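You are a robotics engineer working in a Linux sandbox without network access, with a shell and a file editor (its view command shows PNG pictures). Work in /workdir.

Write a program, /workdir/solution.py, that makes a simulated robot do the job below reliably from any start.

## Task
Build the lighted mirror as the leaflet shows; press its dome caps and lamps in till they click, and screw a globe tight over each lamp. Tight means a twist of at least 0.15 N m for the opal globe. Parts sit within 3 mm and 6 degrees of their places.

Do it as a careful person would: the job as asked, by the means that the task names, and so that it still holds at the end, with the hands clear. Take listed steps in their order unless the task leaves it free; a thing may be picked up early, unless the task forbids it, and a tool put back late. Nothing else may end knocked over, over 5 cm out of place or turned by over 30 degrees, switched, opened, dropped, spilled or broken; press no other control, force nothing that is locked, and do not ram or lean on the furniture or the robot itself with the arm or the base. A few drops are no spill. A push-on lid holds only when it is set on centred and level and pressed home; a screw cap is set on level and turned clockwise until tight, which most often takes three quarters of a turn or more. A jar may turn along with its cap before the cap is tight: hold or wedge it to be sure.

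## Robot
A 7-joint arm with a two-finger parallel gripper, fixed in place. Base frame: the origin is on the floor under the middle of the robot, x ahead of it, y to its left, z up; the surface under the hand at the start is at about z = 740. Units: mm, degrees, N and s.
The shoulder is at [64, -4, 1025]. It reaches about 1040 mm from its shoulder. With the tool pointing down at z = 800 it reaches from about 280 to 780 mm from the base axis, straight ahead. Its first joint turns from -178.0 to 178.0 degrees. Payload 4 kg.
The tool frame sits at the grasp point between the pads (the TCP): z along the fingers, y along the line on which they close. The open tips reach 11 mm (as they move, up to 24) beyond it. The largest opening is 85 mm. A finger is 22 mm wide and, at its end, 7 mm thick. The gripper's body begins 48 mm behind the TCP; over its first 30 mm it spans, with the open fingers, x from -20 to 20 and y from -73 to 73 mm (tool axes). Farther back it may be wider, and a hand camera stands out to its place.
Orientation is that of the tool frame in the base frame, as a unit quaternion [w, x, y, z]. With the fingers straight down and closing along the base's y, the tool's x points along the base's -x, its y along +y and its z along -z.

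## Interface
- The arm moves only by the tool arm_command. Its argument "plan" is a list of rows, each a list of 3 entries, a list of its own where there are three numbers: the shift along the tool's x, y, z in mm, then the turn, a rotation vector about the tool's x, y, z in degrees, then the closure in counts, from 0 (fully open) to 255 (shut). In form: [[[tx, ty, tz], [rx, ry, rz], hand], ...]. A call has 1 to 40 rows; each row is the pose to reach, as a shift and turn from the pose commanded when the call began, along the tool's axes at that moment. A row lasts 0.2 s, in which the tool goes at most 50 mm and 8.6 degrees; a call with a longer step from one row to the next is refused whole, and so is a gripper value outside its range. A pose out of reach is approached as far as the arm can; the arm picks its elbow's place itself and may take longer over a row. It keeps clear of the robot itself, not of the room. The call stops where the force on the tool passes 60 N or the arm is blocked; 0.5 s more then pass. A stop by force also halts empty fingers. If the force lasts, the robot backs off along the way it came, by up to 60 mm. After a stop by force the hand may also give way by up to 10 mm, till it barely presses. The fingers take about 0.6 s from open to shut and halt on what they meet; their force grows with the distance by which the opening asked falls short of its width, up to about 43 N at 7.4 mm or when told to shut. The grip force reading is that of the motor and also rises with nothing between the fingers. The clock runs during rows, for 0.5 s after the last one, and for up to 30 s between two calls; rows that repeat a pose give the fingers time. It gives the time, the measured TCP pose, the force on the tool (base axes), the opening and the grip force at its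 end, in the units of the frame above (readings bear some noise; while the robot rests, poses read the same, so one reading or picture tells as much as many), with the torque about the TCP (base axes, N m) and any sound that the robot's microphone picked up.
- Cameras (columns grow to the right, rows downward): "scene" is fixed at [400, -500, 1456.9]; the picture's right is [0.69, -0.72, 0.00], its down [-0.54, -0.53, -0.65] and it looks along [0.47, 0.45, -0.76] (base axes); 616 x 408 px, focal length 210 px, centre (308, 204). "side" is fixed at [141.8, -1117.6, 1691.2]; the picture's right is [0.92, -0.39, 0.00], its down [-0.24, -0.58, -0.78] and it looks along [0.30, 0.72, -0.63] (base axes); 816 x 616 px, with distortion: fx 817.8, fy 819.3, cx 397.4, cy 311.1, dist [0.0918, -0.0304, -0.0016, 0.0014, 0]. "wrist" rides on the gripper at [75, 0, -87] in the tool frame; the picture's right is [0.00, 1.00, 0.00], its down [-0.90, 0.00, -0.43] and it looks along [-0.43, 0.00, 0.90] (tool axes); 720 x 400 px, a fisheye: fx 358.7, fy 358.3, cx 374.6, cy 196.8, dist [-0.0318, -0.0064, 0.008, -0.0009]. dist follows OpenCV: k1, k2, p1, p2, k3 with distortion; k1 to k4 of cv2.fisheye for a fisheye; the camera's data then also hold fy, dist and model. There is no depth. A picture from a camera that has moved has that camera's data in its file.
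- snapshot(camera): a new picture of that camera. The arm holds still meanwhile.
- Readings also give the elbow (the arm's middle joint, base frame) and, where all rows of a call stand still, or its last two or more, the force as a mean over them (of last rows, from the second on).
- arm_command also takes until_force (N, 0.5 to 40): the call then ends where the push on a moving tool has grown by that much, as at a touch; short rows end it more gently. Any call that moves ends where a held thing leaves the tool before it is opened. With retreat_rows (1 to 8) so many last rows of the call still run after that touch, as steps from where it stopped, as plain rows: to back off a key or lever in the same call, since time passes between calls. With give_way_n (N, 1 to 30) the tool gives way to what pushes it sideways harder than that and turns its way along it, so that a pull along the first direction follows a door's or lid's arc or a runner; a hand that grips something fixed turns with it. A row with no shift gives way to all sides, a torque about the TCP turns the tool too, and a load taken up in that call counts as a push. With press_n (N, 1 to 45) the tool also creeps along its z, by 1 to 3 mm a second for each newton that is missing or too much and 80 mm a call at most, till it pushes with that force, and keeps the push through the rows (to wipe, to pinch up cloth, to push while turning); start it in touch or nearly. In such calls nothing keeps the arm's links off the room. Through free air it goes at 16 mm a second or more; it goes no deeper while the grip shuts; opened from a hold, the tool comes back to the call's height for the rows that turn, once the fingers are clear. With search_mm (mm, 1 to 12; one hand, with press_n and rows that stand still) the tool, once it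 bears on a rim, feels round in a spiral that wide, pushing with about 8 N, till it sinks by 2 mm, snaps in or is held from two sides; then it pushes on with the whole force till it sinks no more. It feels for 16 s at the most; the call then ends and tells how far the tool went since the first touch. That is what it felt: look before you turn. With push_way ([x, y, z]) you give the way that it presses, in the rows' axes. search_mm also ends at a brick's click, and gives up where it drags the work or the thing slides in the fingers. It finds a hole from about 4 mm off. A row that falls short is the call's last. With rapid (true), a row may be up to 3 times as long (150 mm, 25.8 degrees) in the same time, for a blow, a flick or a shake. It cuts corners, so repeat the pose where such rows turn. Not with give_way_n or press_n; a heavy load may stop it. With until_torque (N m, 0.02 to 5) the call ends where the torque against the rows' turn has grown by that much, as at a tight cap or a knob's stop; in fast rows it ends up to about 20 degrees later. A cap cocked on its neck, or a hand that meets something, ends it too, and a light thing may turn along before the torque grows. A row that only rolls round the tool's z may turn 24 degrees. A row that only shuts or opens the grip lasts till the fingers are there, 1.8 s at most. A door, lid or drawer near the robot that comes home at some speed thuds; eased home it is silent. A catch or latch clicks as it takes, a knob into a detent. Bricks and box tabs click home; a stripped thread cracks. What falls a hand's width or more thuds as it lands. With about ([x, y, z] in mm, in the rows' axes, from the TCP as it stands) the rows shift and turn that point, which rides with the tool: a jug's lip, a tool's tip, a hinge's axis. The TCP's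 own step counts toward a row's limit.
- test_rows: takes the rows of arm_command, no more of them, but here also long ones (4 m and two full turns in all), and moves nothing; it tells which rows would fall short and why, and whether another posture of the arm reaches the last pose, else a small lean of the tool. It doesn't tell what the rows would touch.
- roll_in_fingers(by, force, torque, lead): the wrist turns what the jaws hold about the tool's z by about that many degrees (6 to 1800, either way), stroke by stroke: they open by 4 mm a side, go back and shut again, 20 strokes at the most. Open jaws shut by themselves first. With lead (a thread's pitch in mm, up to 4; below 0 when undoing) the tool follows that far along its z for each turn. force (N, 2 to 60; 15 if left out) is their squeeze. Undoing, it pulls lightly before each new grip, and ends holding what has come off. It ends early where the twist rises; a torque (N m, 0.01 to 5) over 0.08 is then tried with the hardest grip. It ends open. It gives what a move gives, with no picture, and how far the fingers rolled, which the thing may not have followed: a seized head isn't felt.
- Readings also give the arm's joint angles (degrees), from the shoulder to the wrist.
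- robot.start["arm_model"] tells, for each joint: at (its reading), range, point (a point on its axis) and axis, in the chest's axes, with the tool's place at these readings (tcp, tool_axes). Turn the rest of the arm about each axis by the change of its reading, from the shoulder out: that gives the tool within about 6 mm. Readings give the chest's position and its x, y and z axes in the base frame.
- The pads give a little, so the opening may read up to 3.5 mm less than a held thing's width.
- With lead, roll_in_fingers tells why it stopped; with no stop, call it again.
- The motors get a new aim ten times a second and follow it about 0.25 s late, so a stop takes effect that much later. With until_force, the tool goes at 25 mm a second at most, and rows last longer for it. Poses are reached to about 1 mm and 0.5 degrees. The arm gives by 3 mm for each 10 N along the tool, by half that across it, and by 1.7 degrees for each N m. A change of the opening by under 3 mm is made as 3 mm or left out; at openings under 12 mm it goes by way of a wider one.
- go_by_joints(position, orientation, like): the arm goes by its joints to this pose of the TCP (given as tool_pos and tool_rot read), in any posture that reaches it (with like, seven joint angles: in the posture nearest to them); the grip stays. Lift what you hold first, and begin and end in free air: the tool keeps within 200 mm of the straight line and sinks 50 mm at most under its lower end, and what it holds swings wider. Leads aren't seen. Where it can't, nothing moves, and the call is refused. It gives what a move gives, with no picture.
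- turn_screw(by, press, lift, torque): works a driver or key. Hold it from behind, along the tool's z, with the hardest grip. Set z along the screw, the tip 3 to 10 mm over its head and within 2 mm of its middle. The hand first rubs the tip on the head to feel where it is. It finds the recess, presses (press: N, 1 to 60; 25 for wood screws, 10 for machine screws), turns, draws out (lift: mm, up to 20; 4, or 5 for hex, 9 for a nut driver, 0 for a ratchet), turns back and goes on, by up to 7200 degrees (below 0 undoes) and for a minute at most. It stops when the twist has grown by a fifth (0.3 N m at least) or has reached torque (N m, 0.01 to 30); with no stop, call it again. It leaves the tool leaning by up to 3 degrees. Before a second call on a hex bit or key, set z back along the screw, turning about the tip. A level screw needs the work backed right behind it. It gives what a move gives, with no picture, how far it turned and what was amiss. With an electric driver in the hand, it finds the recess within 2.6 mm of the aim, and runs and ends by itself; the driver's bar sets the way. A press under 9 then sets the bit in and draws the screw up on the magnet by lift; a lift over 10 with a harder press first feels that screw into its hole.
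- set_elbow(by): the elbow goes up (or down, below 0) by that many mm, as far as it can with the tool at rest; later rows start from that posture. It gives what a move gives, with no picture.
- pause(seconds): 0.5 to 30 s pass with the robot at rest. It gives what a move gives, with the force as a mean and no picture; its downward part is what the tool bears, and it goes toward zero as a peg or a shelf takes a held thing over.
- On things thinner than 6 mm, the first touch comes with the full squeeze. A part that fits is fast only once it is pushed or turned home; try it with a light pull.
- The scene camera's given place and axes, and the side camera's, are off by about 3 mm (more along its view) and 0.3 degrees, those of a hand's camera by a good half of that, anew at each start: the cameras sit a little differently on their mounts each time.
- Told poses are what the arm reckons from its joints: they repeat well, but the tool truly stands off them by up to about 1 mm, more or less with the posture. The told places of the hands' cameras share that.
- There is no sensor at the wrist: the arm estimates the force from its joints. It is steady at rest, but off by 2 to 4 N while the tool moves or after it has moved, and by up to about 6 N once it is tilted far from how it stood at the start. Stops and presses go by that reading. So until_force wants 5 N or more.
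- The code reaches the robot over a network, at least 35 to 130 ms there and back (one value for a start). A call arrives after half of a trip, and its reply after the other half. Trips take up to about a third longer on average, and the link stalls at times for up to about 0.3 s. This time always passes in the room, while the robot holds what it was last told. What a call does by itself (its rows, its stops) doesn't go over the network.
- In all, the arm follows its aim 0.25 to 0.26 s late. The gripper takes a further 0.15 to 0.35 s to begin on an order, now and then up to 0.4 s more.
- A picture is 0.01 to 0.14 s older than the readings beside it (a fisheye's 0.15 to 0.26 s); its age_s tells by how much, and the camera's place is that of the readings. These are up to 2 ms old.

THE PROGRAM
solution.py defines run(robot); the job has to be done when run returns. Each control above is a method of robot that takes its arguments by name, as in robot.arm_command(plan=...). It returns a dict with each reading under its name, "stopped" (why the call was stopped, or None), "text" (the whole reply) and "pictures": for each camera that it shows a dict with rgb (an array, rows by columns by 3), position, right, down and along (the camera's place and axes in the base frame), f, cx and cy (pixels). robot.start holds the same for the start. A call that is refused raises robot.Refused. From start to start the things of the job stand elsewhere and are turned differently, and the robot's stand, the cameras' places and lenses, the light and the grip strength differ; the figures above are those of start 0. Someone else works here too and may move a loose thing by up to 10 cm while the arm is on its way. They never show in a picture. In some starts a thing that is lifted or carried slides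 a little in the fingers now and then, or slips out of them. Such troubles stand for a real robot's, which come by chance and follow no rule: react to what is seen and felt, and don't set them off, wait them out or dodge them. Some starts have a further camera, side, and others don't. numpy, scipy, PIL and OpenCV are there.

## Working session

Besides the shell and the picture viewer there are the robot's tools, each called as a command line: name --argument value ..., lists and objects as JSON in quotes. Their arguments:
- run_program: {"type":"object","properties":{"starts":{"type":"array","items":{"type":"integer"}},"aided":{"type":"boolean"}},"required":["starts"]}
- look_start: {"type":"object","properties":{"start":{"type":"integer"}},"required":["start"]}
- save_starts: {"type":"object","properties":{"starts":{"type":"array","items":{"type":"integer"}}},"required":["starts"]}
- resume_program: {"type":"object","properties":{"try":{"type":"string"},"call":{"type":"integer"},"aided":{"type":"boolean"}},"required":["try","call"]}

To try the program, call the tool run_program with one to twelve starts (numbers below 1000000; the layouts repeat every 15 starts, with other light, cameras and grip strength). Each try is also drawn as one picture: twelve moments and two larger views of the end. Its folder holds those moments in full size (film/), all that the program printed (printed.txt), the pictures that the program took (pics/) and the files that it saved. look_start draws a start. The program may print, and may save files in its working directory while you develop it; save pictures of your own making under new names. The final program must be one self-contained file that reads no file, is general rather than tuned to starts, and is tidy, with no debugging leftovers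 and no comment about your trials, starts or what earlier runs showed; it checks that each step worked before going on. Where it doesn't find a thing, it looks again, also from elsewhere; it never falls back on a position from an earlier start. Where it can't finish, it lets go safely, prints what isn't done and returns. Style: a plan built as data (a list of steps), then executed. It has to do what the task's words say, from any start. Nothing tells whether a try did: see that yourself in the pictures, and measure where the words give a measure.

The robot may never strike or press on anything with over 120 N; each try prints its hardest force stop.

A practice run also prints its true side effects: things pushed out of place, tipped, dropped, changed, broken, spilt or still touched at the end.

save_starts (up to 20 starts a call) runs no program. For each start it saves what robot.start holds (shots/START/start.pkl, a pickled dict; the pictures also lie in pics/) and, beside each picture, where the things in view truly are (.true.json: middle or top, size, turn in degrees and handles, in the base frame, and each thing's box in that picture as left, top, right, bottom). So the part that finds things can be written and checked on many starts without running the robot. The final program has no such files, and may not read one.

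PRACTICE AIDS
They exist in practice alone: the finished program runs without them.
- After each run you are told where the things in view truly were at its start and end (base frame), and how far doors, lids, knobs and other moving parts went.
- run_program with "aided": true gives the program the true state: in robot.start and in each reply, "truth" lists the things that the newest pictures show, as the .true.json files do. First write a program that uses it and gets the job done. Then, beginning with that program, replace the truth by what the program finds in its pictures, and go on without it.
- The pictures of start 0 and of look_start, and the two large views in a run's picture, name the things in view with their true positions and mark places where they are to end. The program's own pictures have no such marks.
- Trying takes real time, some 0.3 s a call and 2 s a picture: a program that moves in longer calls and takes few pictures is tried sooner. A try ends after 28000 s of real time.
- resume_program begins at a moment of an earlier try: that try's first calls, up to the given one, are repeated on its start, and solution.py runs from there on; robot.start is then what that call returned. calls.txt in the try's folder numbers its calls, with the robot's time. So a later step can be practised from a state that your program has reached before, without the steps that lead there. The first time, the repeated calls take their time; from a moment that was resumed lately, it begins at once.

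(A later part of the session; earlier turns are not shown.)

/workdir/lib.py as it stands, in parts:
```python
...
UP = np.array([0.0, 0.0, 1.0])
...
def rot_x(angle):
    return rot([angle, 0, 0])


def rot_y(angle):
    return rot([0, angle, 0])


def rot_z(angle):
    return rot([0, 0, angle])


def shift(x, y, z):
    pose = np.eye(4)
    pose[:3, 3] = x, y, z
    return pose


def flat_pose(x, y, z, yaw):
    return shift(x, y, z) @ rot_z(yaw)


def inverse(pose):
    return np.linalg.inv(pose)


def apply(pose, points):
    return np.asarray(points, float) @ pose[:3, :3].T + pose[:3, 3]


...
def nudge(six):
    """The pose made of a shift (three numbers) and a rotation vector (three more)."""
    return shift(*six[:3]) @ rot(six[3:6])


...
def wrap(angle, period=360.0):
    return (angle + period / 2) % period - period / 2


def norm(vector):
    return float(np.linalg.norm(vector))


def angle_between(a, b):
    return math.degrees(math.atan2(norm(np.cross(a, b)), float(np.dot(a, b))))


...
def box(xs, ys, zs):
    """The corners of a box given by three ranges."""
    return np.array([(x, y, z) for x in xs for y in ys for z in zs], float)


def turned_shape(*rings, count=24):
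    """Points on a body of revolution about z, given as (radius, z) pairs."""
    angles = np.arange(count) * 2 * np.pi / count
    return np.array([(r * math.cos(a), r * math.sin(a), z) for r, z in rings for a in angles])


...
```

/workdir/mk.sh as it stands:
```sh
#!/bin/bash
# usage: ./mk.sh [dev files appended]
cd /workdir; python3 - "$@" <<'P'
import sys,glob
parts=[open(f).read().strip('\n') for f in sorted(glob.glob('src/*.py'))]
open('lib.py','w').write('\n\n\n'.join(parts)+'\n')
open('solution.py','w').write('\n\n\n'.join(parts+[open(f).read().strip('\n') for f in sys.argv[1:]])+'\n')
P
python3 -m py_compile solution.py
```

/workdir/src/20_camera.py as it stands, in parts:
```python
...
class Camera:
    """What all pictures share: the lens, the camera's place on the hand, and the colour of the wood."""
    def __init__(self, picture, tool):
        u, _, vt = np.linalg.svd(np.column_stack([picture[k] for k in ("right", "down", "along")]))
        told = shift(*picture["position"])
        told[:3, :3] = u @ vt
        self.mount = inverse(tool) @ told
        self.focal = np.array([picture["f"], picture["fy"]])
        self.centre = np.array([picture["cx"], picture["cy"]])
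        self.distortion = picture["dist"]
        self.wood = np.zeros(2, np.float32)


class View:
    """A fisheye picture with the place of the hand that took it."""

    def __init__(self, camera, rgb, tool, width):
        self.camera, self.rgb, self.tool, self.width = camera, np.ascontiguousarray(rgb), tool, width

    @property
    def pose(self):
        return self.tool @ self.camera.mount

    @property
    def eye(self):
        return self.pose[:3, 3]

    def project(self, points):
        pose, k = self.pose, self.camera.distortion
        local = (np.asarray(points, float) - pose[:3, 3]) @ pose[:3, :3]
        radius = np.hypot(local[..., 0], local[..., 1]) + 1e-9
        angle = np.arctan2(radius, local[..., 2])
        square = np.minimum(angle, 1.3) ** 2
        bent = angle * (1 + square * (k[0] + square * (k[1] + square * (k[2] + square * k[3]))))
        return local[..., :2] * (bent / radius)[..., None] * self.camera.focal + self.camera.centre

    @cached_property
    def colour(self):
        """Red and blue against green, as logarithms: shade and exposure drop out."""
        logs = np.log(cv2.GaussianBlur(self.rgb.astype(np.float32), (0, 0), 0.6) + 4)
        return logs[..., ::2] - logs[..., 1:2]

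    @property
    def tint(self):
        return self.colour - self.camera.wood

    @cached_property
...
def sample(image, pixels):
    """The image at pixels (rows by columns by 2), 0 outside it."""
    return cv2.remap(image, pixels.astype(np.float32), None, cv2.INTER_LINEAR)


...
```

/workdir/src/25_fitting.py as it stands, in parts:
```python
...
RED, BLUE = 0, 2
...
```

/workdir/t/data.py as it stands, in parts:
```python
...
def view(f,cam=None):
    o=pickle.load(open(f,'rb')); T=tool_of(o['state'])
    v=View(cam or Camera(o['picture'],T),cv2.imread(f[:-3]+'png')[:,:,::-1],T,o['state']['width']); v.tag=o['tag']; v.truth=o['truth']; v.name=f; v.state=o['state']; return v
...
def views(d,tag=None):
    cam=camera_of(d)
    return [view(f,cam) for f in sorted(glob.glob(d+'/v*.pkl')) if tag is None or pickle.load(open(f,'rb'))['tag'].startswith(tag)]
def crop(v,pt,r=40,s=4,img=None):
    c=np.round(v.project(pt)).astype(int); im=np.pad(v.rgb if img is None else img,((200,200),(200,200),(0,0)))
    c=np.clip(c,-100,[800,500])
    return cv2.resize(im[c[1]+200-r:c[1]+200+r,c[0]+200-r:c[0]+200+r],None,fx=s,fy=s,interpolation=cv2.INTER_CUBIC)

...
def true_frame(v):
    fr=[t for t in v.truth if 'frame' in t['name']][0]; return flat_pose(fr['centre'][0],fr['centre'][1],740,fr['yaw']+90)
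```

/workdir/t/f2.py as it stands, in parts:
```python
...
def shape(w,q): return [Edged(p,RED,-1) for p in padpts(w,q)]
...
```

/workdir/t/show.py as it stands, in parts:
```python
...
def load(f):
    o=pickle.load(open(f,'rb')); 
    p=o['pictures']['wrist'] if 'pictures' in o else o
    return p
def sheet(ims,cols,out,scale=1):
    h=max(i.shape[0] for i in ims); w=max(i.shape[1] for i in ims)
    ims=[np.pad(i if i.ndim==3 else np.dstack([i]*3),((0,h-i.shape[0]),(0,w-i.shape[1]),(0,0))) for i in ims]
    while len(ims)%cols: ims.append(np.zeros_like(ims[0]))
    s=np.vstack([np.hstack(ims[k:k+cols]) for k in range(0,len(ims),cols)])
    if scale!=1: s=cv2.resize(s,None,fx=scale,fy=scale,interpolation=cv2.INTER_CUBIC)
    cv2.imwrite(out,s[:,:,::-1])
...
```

View /workdir/v/a.png

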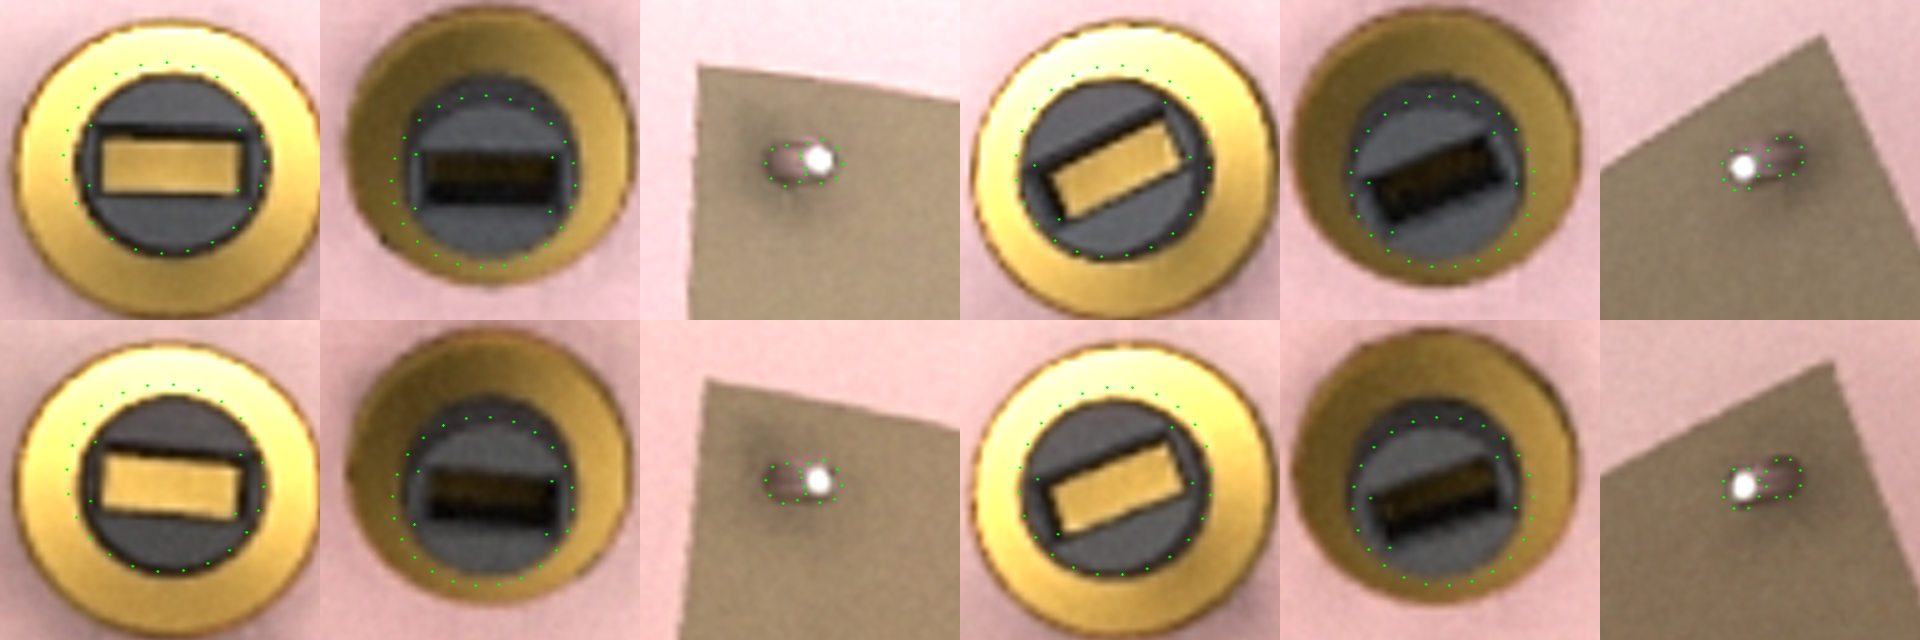

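```bash
cd /workdir
python3 - <<'P'
s=open('src/25_fitting.py').read()
s+='''

@dataclass
class Painted:
    """A small thing as it looks: convex pieces in one tint, with flat marks (corners, normal) in another."""
    pieces: list
    tint: tuple
    marks: list = ()
    mark_tint: tuple = (0, 0)
    shiny: bool = False


class Patch:
    """The piece of a picture round a point, to be compared with drawings of a small thing."""

    FINE = 4

    def __init__(self, view, shape, point, radius):
        self.view, self.shape = view, shape
        half = math.ceil(radius * view.camera.focal[0] / norm(point - view.eye))
        self.size = 2 * half
        self.corner = np.round(view.project(point)) - half
        pixels = np.dstack(np.meshgrid(np.arange(self.size), np.arange(self.size))) + self.corner
        self.clear = sample(view.clear, pixels)[..., None].astype(np.float32)
        self.tint = sample(view.tint, pixels)
        self.tint[..., 1] = np.maximum(self.tint[..., 1], min(shape.tint[1], shape.mark_tint[1], 0) - 0.1)
        if shape.shiny:
            self.tint[sample(view.rgb[..., RED], pixels) > 225] = shape.tint
        # What is unlike the wood may be another thing, so leaving it uncovered costs only so much.
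        strength = np.linalg.norm(self.tint, axis=-1, keepdims=True)
        self.behind = self.tint * np.maximum(1 - 0.15 / (strength + 1e-6), 0)

    def draw(self, pose):
        """How much of each pixel the thing covers, and how much its marks do."""
        def fill(points, value):
            pixels = ((self.view.project(apply(pose, points)) - self.corner + 0.5) * self.FINE - 0.5) * 16
            cv2.fillConvexPoly(canvas, cv2.convexHull(np.round(pixels).astype(np.int32)), value, shift=4)

        canvas = np.zeros((self.size * self.FINE, self.size * self.FINE, 2), np.uint8)
        eye = apply(inverse(pose), self.view.eye)
        for piece in self.shape.pieces:
            fill(piece, (255, 0))
        for corners, normal in self.shape.marks:
            if np.dot(eye - corners[0], normal) > 0:
                fill(corners, (255, 255))
        cover = cv2.resize(canvas, (self.size, self.size), interpolation=cv2.INTER_AREA).astype(np.float32) / 255
        cover = cv2.GaussianBlur(cover, (0, 0), 0.9)
        return cover[..., :1], cover[..., 1:]

    def misses(self, pose, blur):
        cover, marks = self.draw(pose)
        drawn = (1 - cover) * self.behind + (cover - marks) * np.float32(self.shape.tint)
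        drawn += marks * np.float32(self.shape.mark_tint)
        return cv2.GaussianBlur((drawn - self.tint) * self.clear, (0, 0), blur).ravel()

    def likeness(self, pose):
        """The share of the drawing that the picture bears out."""
        inside = (self.draw(pose)[0] * self.clear).ravel() > 0.8
        miss = np.linalg.norm(self.misses(pose, 0.7).reshape(-1, 2), axis=1)
        return np.sum(miss[inside] < 0.07 + 0.3 * abs(self.shape.tint[1])) / max(inside.sum(), 100)


def misfit(patches, pose, blur):
    return sum(float(np.sum(patch.misses(pose, blur) ** 2)) for patch in patches)


def fit_drawing(patches, guess, slack, blurs):
    """The pose at which the drawings match the patches best; one step is taken at each blur."""
    six, slack = np.zeros(6), np.asarray(slack, float)
    free = np.flatnonzero(slack)
    for blur in blurs:
        def misses(values):
            return np.concatenate([patch.misses(guess @ nudge(values), blur) for patch in patches])

        steps = np.array([0.3, 0.3, 0.3, 1.5, 1.5, 2.5]) * max(1, blur / 1.5)
        miss = misses(six)
        slopes = np.column_stack([(misses(six + np.eye(6)[i] * steps[i]) - miss) / steps[i] for i in free])
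        pull = 0.3 / slack[free] ** 2
        six[free] -= np.linalg.solve(slopes.T @ slopes + np.diag(pull), slopes.T @ miss + pull * six[free])
    return guess @ nudge(six)
'''
open('src/25_fitting.py','w').write(s)
P
./mk.sh; cat > t/p1.py <<'P'
from t.data import *
import time
def lamp(q):
    r,top,ch,z0,dz,cw,cl,bw,bt,bl,wu,wb,cu,cb=q
    marks=[(apply(rot_z(a),box((r,),(-cw,cw),(z-cl,z+cl))),rot_z(a)[:3,0]) for a in range(0,360,60) for z in(z0-dz,z0,z0+dz)]
    return Painted([turned_shape((r,0),(r,top-ch),(r-ch,top)),box((-bw,bw),(-bt,bt),(-bl,0))],(wu,wb),marks,(cu,cb))
ql=np.array([7,24,1.5,12.5,5.2,1.7,1.7,6,2.4,8,-.1,.22,.12,-.6])
def lying(c,yaw,roll): return flat_pose(*c,yaw)@rot_y(-90)@rot_z(roll)@shift(0,0,-10)
def find_lamp(vs,c,S):
    ps=[Patch(v,S,c,26) for v in vs]
    H=sorted([lying(c,y,0) for y in range(0,360,20)],key=lambda p:misfit(ps,p,4))[:3]
    H=[fit_drawing(ps,p,[6,6,6,20,20,0],(4,4,3,2)) for p in H]
    H=[p@f@rot_z(r) for p in H for f in(np.eye(4),shift(0,0,16)@rot_x(180)) for r in range(0,180,15)]
    H=sorted(H,key=lambda p:misfit(ps,p,1.5))[:4]
    H=[fit_drawing(ps,p,[6,6,6,20,20,30],(2,1.5,1,.7,.7)) for p in H]
    H.sort(key=lambda p:misfit(ps,p,.7))
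    return H[0],ps,[round(misfit(ps,p,.7),1) for p in H]
def show(ps,P):
    o=[]
    for p in ps:
        cover,marks=p.draw(P); m=p.misses(P,.5).reshape(p.size,p.size,2)
        for a in(p.tint[...,1]*220+128,m[...,1]*300+128): o.append(cv2.resize(np.clip(a,0,255).astype(np.uint8),(240,240),interpolation=cv2.INTER_CUBIC))
    return o
def pairs(kind,starts=(5,7,14)):
    for s in starts:
        vs=views(f'runs/008_start{s}','part '+kind)
        for a,b in zip(vs[::2],vs[1::2]):
            c=np.array(a.tag.split()[2:],float)
            if all(40<v.project(c)[1]<300 for v in(a,b)): yield [a,b],c
def shapefit2(items,shape,q,steps,slack,radius,n=4):
    q=q.copy()
    for it in range(n):
        A=0;B=0
        for k,(vs,c,P) in enumerate(items):
            ps=[Patch(v,shape(q),c,radius) for v in vs]; P=fit_drawing(ps,P,slack,(.7,.7)); items[k]=(vs,c,P)
            def f(q,P):
                for p in ps: p.shape=shape(q)
                return np.concatenate([p.misses(P,.7) for p in ps])
            m=f(q,P); J=[(f(q+np.eye(len(q))[i]*steps[i],P)-f(q-np.eye(len(q))[i]*steps[i],P))/2 if steps[i] else m*0 for i in range(len(q))]
            K=np.column_stack([f(q,P@nudge(np.eye(6)[i]*[.3,.3,.3,1.5,1.5,2.5][i]))-m for i in np.flatnonzero(slack)]); J=np.column_stack(J); J=J-K@np.linalg.solve(K.T@K+.05*np.eye(K.shape[1]),K.T@J)
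            A=A+J.T@J;B=B+J.T@m
        q-=np.linalg.solve(A+.05*np.eye(len(q)),B)*steps; print(q)
    return q
if __name__=='__main__':
    ims=[];items=[]
    for vs,c in pairs('lamp'):
        t=time.time(); P,ps,cs=find_lamp(vs,c+[2,-2,0],lamp(ql)); 
        print(c,apply(P,[0,0,8])-c,'tilt %.1f roll %.1f'%(angle_between(P[:3,2],UP),wrap(math.degrees(math.atan2(P[2,1],P[2,0])),180)),cs,[round(p.likeness(P),2) for p in ps],round(time.time()-t,1))
        ims+=show(ps,P); items.append((vs,c,P))
    q=shapefit2(items[1:],lamp,ql,np.array([.2]*10+[.02]*3+[0]),[6,6,6,20,20,30],26)
    sheet(ims[:32],8,'v/a.png')
P
python3 -m t.p1
```

```text
[ 484. -274.  747.] [0.19 0.86 0.8 ] tilt 87.8 roll -7.7 [158.7, 158.9, 163.8, 165.2] [np.float64(0.9), np.float64(0.91)] 0.5
[ 655. -330.  755.] [0.27 0.63 1.01] tilt 84.7 roll -9.8 [29.3, 30.9, 36.5, 37.9] [np.float64(0.82), np.float64(0.91)] 0.5
[ 780. -312.  747.] [-0.03  0.56  1.33] tilt 87.0 roll -0.4 [32.5, 34.7, 37.1, 38.7] [np.float64(0.87), np.float64(0.88)] 0.6
[ 490. -179.  751.] [ 1.74 -4.98  1.03] tilt 84.4 roll 7.7 [58.7, 70.4, 74.3, 100.5] [np.float64(0.66), np.float64(0.78)] 0.6
[ 523. -138.  747.] [-0.84  0.24  0.12] tilt 86.2 roll 0.4 [20.9, 21.2, 31.6, 31.9] [np.float64(0.91), np.float64(0.92)] 0.5
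[594. -53. 747.] [-0.43 -0.5   0.33] tilt 86.8 roll 1.9 [18.3, 19.0, 28.4, 28.7] [np.float64(0.92), np.float64(0.9)] 0.5
[756. 164. 747.] [-0.24 -0.61  2.3 ] tilt 87.7 roll 0.4 [11.0, 11.6, 11.6, 16.1] [np.float64(0.92), np.float64(0.98)] 0.5
[755. 233. 747.] [-0.02 -0.1   3.82] tilt 87.3 roll -0.5 [27.1, 33.8, 34.5, 41.7] [np.float64(0.88), np.float64(0.94)] 0.5
[691. 220. 755.] [0.12 0.17 0.43] tilt 90.4 roll 2.6 [25.2, 25.2, 32.8, 33.2] [np.float64(0.9), np.float64(0.93)] 0.5
[653. 209. 755.] [-0.52 -0.04  0.65] tilt 87.3 roll -0.5 [29.0, 35.1, 36.2, 42.7] [np.float64(0.86), np.float64(0.93)] 0.5
[501. 341. 747.] [-0.05 -0.87  1.72] tilt 87.3 roll -44.2 [54.0, 54.1, 55.8, 58.7] [np.float64(0.94), np.float64(0.94)] 0.5
[662. 244. 755.] [ 0.26 -0.34  0.9 ] tilt 86.8 roll 0.3 [21.3, 21.7, 23.0, 31.9] [np.float64(0.89), np.float64(0.93)] 0.5
[611. 318. 747.] [ 0.32 -0.46  1.43] tilt 88.9 roll 2.6 [25.9, 25.9, 33.8, 33.9] [np.float64(0.9), np.float64(0.94)] 0.5
[609. 367. 747.] [-0.78 -0.31 -0.96] tilt 86.1 roll 1.4 [16.6, 23.2, 24.2, 39.7] [np.float64(0.92), np.float64(0.94)] 0.5
[553. 345. 747.] [ 0.45 -1.    0.2 ] tilt 87.4 roll 1.2 [19.1, 19.1, 30.1, 31.2] [np.float64(0.93), np.float64(0.94)] 0.5
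[492. 323. 747.] [ 0.28 -0.44  1.06] tilt 87.8 roll 7.5 [24.8, 24.9, 33.9, 34.4] [np.float64(0.92), np.float64(0.94)] 0.5
[454. 335. 747.] [ 0.29 -0.2   0.92] tilt 88.7 roll 55.2 [25.2, 25.5, 26.8, 26.9] [np.float64(0.96), np.float64(0.96)] 0.5
[ 7.13 23.5   2.02 11.97  5.4   1.52  1.69  6.22  2.51  8.37 -0.09  0.19  0.11 -0.6 ]
[ 7.17 23.2   2.21 11.62  5.45  1.51  1.72  6.21  2.59  8.64 -0.09  0.19  0.11 -0.6 ]
[ 7.18 22.93  2.22 11.32  5.46  1.51  1.73  6.25  2.63  8.89 -0.09  0.19  0.11 -0.6 ]
[ 7.18 22.69  2.24 11.07  5.46  1.51  1.73  6.22  2.66  9.1  -0.09  0.19  0.11 -0.6 ]
```

View /workdir/v/a.png

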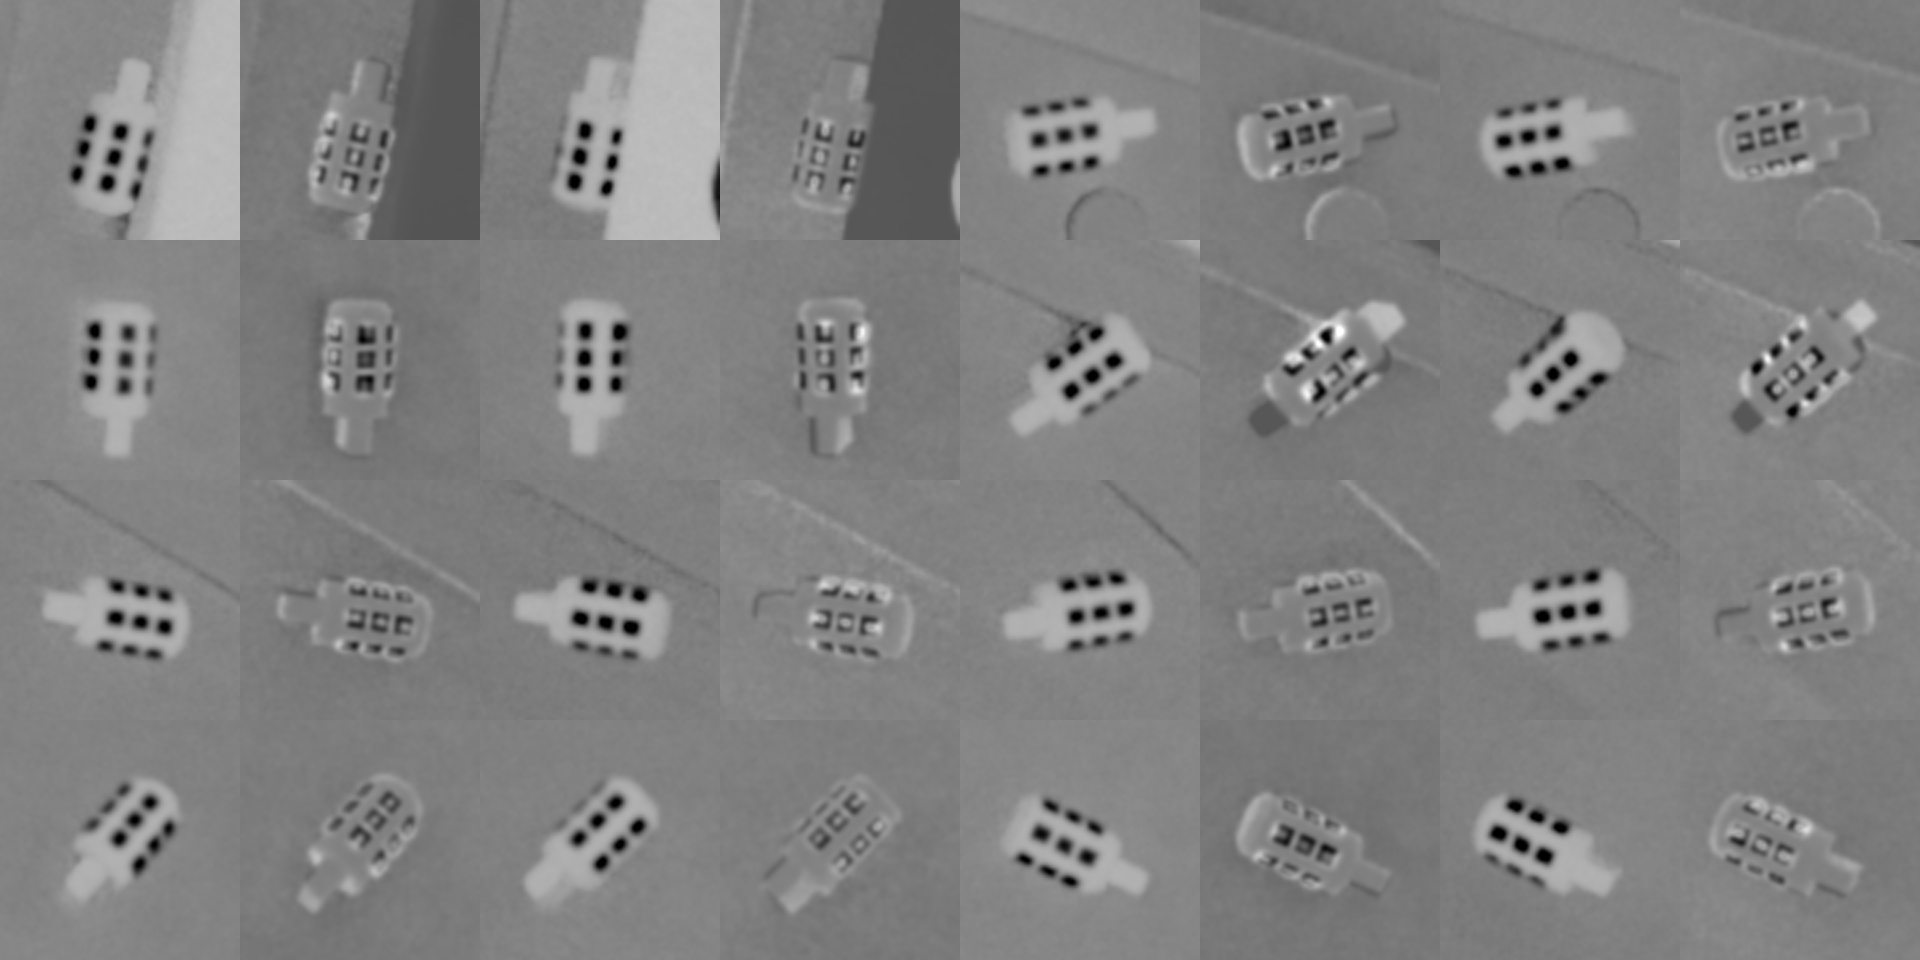

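```bash
cd /workdir && python3 - <<'P'
s=open('src/20_camera.py').read()
s=s.replace('''        """Red and blue against green, as logarithms: shade and exposure drop out."""
        logs = np.log(cv2.GaussianBlur(self.rgb.astype(np.float32), (0, 0), 0.6) + 4)
        return logs[..., ::2] - logs[..., 1:2]
''','''        """Red and blue over green: shade and exposure drop out."""
        smooth = cv2.GaussianBlur(self.rgb.astype(np.float32), (0, 0), 0.6) + 4
        return smooth[..., ::2] / smooth[..., 1:2]
''').replace("""        return self.colour - self.camera.wood
""","""        \"\"\"How much more red and blue than the wood each pixel holds.\"\"\"
        return self.colour / self.camera.wood - 1
""").replace("np.zeros(2, np.float32)","np.ones(2, np.float32)").replace("    @property\n    def tint","    @cached_property\n    def tint")
open('src/20_camera.py','w').write(s)
s=open('src/25_fitting.py').read()
s=s.replace("        self.tint[..., 1] = np.maximum(self.tint[..., 1], min(shape.tint[1], shape.mark_tint[1], 0) - 0.1)\n","")
s=s.replace("slopes = np.column_stack([(misses(six + np.eye(6)[i] * steps[i]) - miss) / steps[i] for i in free])","slopes = np.column_stack([(misses(six + step) - misses(six - step)) / (2 * step.sum())\n                                  for step in np.diag(steps)[free]])")
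open('src/25_fitting.py','w').write(s)
s=open('t/p1.py').read()
s=s.replace("[7,24,1.5,12.5,5.2,1.7,1.7,6,2.4,8,-.1,.22,.12,-.6]","[7.1,22.2,2.2,10.6,5.46,1.6,1.7,6.2,2.6,9.7,-.09,.22,.12,-.5]").replace("[.02]*3+[0]","[.02]*4").replace("shift(0,0,16)@rot_x(180)","shift(0,0,21.2)@rot_x(180)").replace("[round(p.likeness(P),2) for p in ps]","np.array([p.likeness(P) for p in ps])").replace("apply(P,[0,0,8])","apply(P,[0,0,6])").replace("30],26)","30],26,8)")
s=s.replace("H=[fit_drawing(ps,p,[6,6,6,20,20,0],(4,4,3,2)) for p in H]","H=[fit_drawing(ps,p,[6,6,6,20,20,30],(4,4,3,2,1.5)) for p in H]")
open('t/p1.py','w').write(s)
P
rm runs/*/camera.pkl; ./mk.sh; python3 -m t.p1 | cut -c1-150
```

```text
[ 484. -274.  747.] [0.43 0.37 1.06] tilt 91.6 roll -8.5 [153.0, 157.1, 157.9, 175.1] [0.98 0.95] 1.0
[ 655. -330.  755.] [ 0.01 -0.09  1.14] tilt 91.0 roll -7.9 [17.2, 17.3, 26.3, 26.9] [0.94 0.99] 1.0
[ 780. -312.  747.] [-0.3   1.1   1.73] tilt 90.6 roll -1.8 [22.3, 22.3, 26.4, 26.4] [0.9  0.98] 1.0
[ 490. -179.  751.] [-1.    0.84  0.21] tilt 72.9 roll 0.4 [15.6, 15.7, 23.6, 23.6] [0.99 0.99] 1.0
[ 523. -138.  747.] [-0.44  0.77  0.54] tilt 91.0 roll 0.8 [13.0, 13.0, 23.7, 23.9] [0.99 1.  ] 1.0
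[594. -53. 747.] [-0.35  0.13  0.63] tilt 91.5 roll 2.4 [11.4, 11.5, 20.7, 20.8] [0.99 1.  ] 1.0
[756. 164. 747.] [-0.49 -0.39  2.27] tilt 89.9 roll 0.3 [7.8, 7.9, 11.8, 11.9] [0.99 1.  ] 0.9
[755. 233. 747.] [-0.28 -0.56  3.76] tilt 91.0 roll -0.9 [19.3, 19.3, 26.0, 26.8] [0.96 0.99] 1.0
[691. 220. 755.] [-0.22  0.11  0.77] tilt 92.2 roll 0.6 [19.5, 26.4, 27.1, 42.9] [0.98 0.97] 1.0
[653. 209. 755.] [-0.   -0.08  0.94] tilt 90.8 roll -1.9 [23.1, 29.4, 29.8, 46.0] [0.94 0.95] 1.0
[501. 341. 747.] [-0.22 -0.57  1.7 ] tilt 89.6 roll -45.0 [49.1, 49.1, 49.1, 49.9] [1.   0.99] 1.0
[662. 244. 755.] [0.2  0.13 0.97] tilt 90.0 roll 0.7 [13.9, 14.0, 24.5, 24.5] [0.97 0.99] 1.0
[611. 318. 747.] [-0.08 -0.36  1.53] tilt 91.1 roll 1.5 [21.6, 21.6, 28.0, 28.1] [0.95 0.98] 1.0
[609. 367. 747.] [-0.28  0.11 -0.55] tilt 90.8 roll 2.2 [11.5, 11.5, 17.8, 17.9] [1.   0.99] 1.0
[553. 345. 747.] [ 0.3  -0.56  0.32] tilt 90.4 roll 1.5 [13.3, 13.3, 23.0, 23.1] [0.99 1.  ] 1.0
[492. 323. 747.] [ 0.7  -0.48  1.01] tilt 90.7 roll 7.5 [18.3, 18.4, 26.9, 27.2] [0.99 1.  ] 1.0
[454. 335. 747.] [ 0.25 -0.    1.02] tilt 89.7 roll 55.0 [20.9, 20.9, 22.1, 22.2] [0.99 1.  ] 1.0
[ 7.11 22.04  2.14 10.49  5.47  1.61  1.83  6.1   2.67  9.73 -0.09  0.22  0.1  -0.48]
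[ 7.12 21.93  2.05 10.42  5.47  1.62  1.86  6.07  2.7   9.74 -0.09  0.22  0.1  -0.47]
[ 7.12 21.8   2.11 10.3   5.48  1.63  1.86  6.06  2.71  9.83 -0.09  0.22  0.1  -0.47]
[ 7.12 21.69  2.12 10.19  5.48  1.63  1.86  6.05  2.73  9.94 -0.09  0.22  0.1  -0.47]
[ 7.12 21.6   2.04 10.11  5.48  1.63  1.86  6.02  2.74 10.02 -0.09  0.22  0.1  -0.47]
[ 7.12 21.52  1.97 10.05  5.48  1.63  1.87  6.    2.76 10.07 -0.09  0.22  0.1  -0.47]
[ 7.12 21.43  1.96  9.96  5.48  1.63  1.87  6.02  2.77 10.16 -0.09  0.22  0.1  -0.47]
[ 7.12 21.35  1.98  9.88  5.47  1.63  1.87  6.02  2.77 10.24 -0.09  0.22  0.1  -0.47]
```

```bash
cd /workdir && cat > t/p2.py <<'P'
from t.p1 import *
def cap(q): return Painted([turned_shape((q[0],0),(q[1],5),(q[2],9),(q[3],11.5),(q[4],13.2),(q[5],14))],(q[6],q[7]),shiny=True)
def globe(q):
    R,L,rn,u,b=q
    return Painted([turned_shape(*[(R*math.sin(a),R*math.cos(a)) for a in np.radians(np.arange(0,181,10))],count=36),turned_shape((rn,-L),(rn,-15))],(u,b))
items=[];gl=[]
for s in(5,7,14):
    vs=views(f'runs/008_start{s}'); T={tuple(t['centre']):t for v in vs for t in v.truth}
    for c,t in T.items():
        c=np.array(c,float)
        ok=[v for v in vs if norm(v.eye-c)<300 and sample(v.clear,(v.project(c)+np.mgrid[-40:41:10,-40:41:10].T)).min()>0]
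        ok.sort(key=lambda v:-angle_between(v.eye-c,UP))
        if 'cap' in t['name'] and t['tilt']==0 and ok:
            for v in ok[:3]:
                if angle_between(v.eye-c,UP)>30: items.append(([v],c,shift(*c)@shift(0,0,-7)))
        if 'globe' in t['name'] and ok and s!=14:
            if t['tilt']==0: gl+=[([v],c,shift(*c)@shift(0,0,1.5)) for v in ok[:2] if angle_between(v.eye-c,UP)>45]
            else: ly=(ok[-3:],c); print(t,len(ok))
print(len(items),len(gl),[round(angle_between(v[0].eye-c,UP)) for v,c,_ in items])
q=shapefit2(items,cap,np.array([8,8,7.3,5.7,3.5,1,.15,-.4]),np.array([.2]*6+[.02]*2),[3,3,.3,0,0,0],16,5)
ims=[]
for vs,c,P in items[:4]: ims+=[crop(vs[0],c,20,6),show([Patch(vs[0],cap(q),c,16)],P)[1]]
qg=np.array([21.3,24.7,12.7,-.1,.22]); vs,c=ly
ps=[Patch(v,globe(qg),c,36) for v in vs]
P=min((shift(*c)@rot_z(y)@rot_y(67) for y in range(0,360,15)),key=lambda p:misfit(ps,p,2)); P=fit_drawing(ps,P,[5,5,5,20,20,0],(3,2,1,1,1)); print(P[:3,3],angle_between(P[:3,2],UP))
gl=[(vs,c,P)]+gl
q=shapefit2(gl[:1],globe,qg,np.array([.2]*3+[.02]*2),[3,3,3,20,20,0],36,4); P=gl[0][2];print(P[:3,3],angle_between(P[:3,2],UP))
for vs,c,P in gl[:3]:
    for v in vs: ims+=[crop(v,c,60,2),show([Patch(v,globe(q),c,36)],P)[1]]
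sheet(ims[:24],8,'v/a.png')
P
python3 -m t.p2
```

```text
{'name': 'opal globe', 'centre': [866.0, -118.0, 761.0], 'size': [43.0, 43.0, 46.0], 'yaw': -73.0, 'tilt': 67, 'foot_top_z': [725.0, 798.0]} 3
9 7 [37, 46, 30, 36, 32, 38, 31, 43, 32]
[ 7.66  7.71  7.37  5.81  3.5   1.    0.15 -0.4 ]
[ 7.58  7.58  7.38  5.88  3.5   1.    0.15 -0.4 ]
[ 7.54  7.55  7.37  5.95  3.5   1.    0.15 -0.4 ]
[ 7.51  7.52  7.38  6.03  3.5   1.    0.15 -0.4 ]
[ 7.49  7.52  7.38  6.09  3.5   1.    0.15 -0.4 ]
[ 865.11 -117.9   764.64] 62.37411456017552
[21.4  24.63 12.62 -0.09  0.22]
[21.46 24.56 12.56 -0.09  0.22]
[21.48 24.52 12.52 -0.09  0.22]
[21.49 24.48 12.48 -0.09  0.22]
[ 865.11 -117.9   764.64] 62.37411456017552
```

View /workdir/v/a.png

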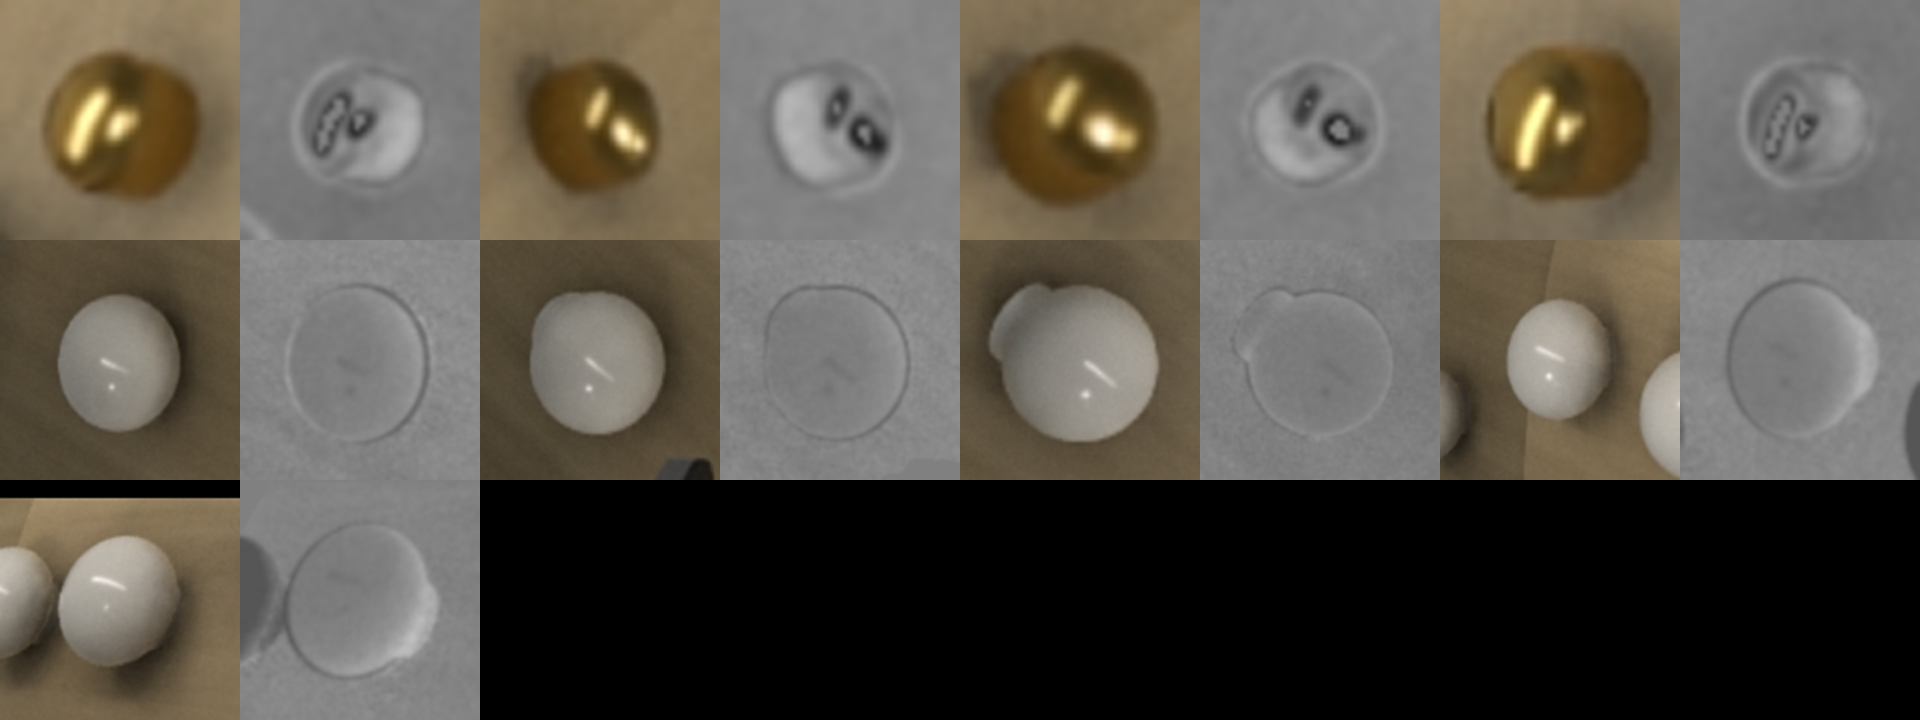

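```bash
cd /workdir && cat > t/p3.py <<'P'
from t.p1 import *
q=[7.12,21.7,2.1,10.1,5.48,1.63,1.86,6.05,2.7,10,-.09,.22,.1,-.47]
for vs,c in pairs('lamp',(7,5)):
    P,ps,cs=find_lamp(vs,c,lamp(q)); m=apply(P,[0,0,6]); o=[]
    for p in ps:
        Q=fit_drawing([p],P,[6,6,6,1,1,30],(1,.7,.7,.7)); mm=apply(Q,[0,0,6]); v=p.view
        d=mm-v.eye; g=v.eye+d*(c[2]-v.eye[2])/d[2]
        o+=[(g-c)@v.tool[:3,1],round(mm[2]-c[2],1),(inverse(v.tool)@Camera(pickle.load(open(v.name,'rb'))['picture'],np.eye(4)).mount)[1,3]]
    print(c,(m-c)[2].round(1),np.array(o),[np.round(v.state['joint angles']).astype(int).tolist() for v in vs])
P
python3 -m t.p3 | cut -c1-200
```

```text
[756. 164. 747.] 2.4 [ 1.1   2.    0.61 -0.07  2.    0.49] [[18, 41, -3, 109, -22, -16, 18], [-2, 42, -13, 109, -8, -15, 18]]
[755. 233. 747.] 3.8 [ 1.1   1.8   0.41 -0.87  4.7   0.31] [[27, 52, 8, 67, -8, 41, 0], [16, 52, 4, 67, -8, 41, 10]]
[691. 220. 755.] 0.6 [-0.05 -0.2   0.7  -0.75  0.1   0.42] [[28, 44, 7, 83, -6, 33, 0], [15, 44, 2, 83, -7, 33, 11]]
[653. 209. 755.] 1.0 [ 0.64  1.9   0.16 -0.44  2.7   0.64] [[30, 40, 8, 92, -7, 28, 0], [15, 40, 2, 92, -8, 28, 12]]
[501. 341. 747.] 1.8 [1.29 0.1  0.68 0.29 2.3  0.22] [[7, 53, -64, 106, -102, -50, 111], [-7, 54, -65, 106, -105, -48, 126]]
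[ 484. -274.  747.] 1.1 [-0.11  1.    0.72 -1.17  0.6   0.45] [[-11, 30, 19, 118, -27, 15, 19], [-35, 30, 8, 117, -28, 15, 34]]
[ 655. -330.  755.] 1.1 [ 0.01  0.3   0.33 -0.72 -0.5   0.55] [[-12, 46, 21, 81, -24, 36, 12], [-25, 46, 17, 81, -24, 36, 23]]
[ 780. -312.  747.] 1.7 [-0.48  2.6   0.32 -1.29  1.1   0.8 ] [[-12, 61, 21, 50, -21, 52, 6], [-21, 60, 20, 50, -23, 52, 16]]
[ 490. -179.  751.] 0.3 [ 0.14 -1.    0.64 -0.29 -0.1   0.18] [[-2, 26, 16, 124, -24, 11, 16], [-29, 26, 3, 124, -23, 11, 31]]
[ 523. -138.  747.] 0.6 [ 0.   -0.5   0.6  -0.36  1.9   0.15] [[3, 28, 16, 121, -22, 12, 14], [-22, 28, 3, 121, -21, 12, 28]]
[594. -53. 747.] 0.7 [0.52 0.5  0.78 0.17 1.6  0.79] [[12, 33, 16, 111, -20, 18, 11], [-8, 32, 7, 111, -19, 18, 25]]
```

```bash
cd /workdir
cat > t/o1.py <<'P'
from t.data import *
def ortho(vs,F,z,xs,ys,best=False):
    X,Y=np.meshgrid(xs,ys,indexing='ij'); P=apply(F,np.dstack([X,Y,np.full_like(X,z)])); acc=0;W=1e-9
    for v in vs:
        px=v.project(P); d=v.eye-P; w=(d[...,2]/np.linalg.norm(d,axis=2))**(30 if best else 6)*sample(v.clear,px)
        acc=acc+sample(v.rgb,px)*w[...,None]; W=W+w
    return np.clip(acc/W[...,None]*1.25,0,255).astype(np.uint8)
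if __name__=='__main__':
    ims=[]
    for s in (14,5):
        vs=views(f'runs/008_start{s}','survey'); F=true_frame(vs[4])
        im=ortho(vs,F,4,np.arange(520,-420,-1.),np.arange(760,-760,-1.),True).copy()
        for x in range(-400,501,100): cv2.line(im,(0,520-x),(12,520-x),(255,0,0),1); cv2.putText(im,str(x),(14,524-x),0,.4,(255,0,0))
        for y in range(-700,701,100): cv2.line(im,(760-y,0),(760-y,12),(255,0,0),1); cv2.putText(im,str(y),(745-y,24),0,.4,(255,0,0))
        ims.append(im)
    sheet(ims,1,'v/a.png')
P
python3 -m t.o1
```

```text
(no output)
```

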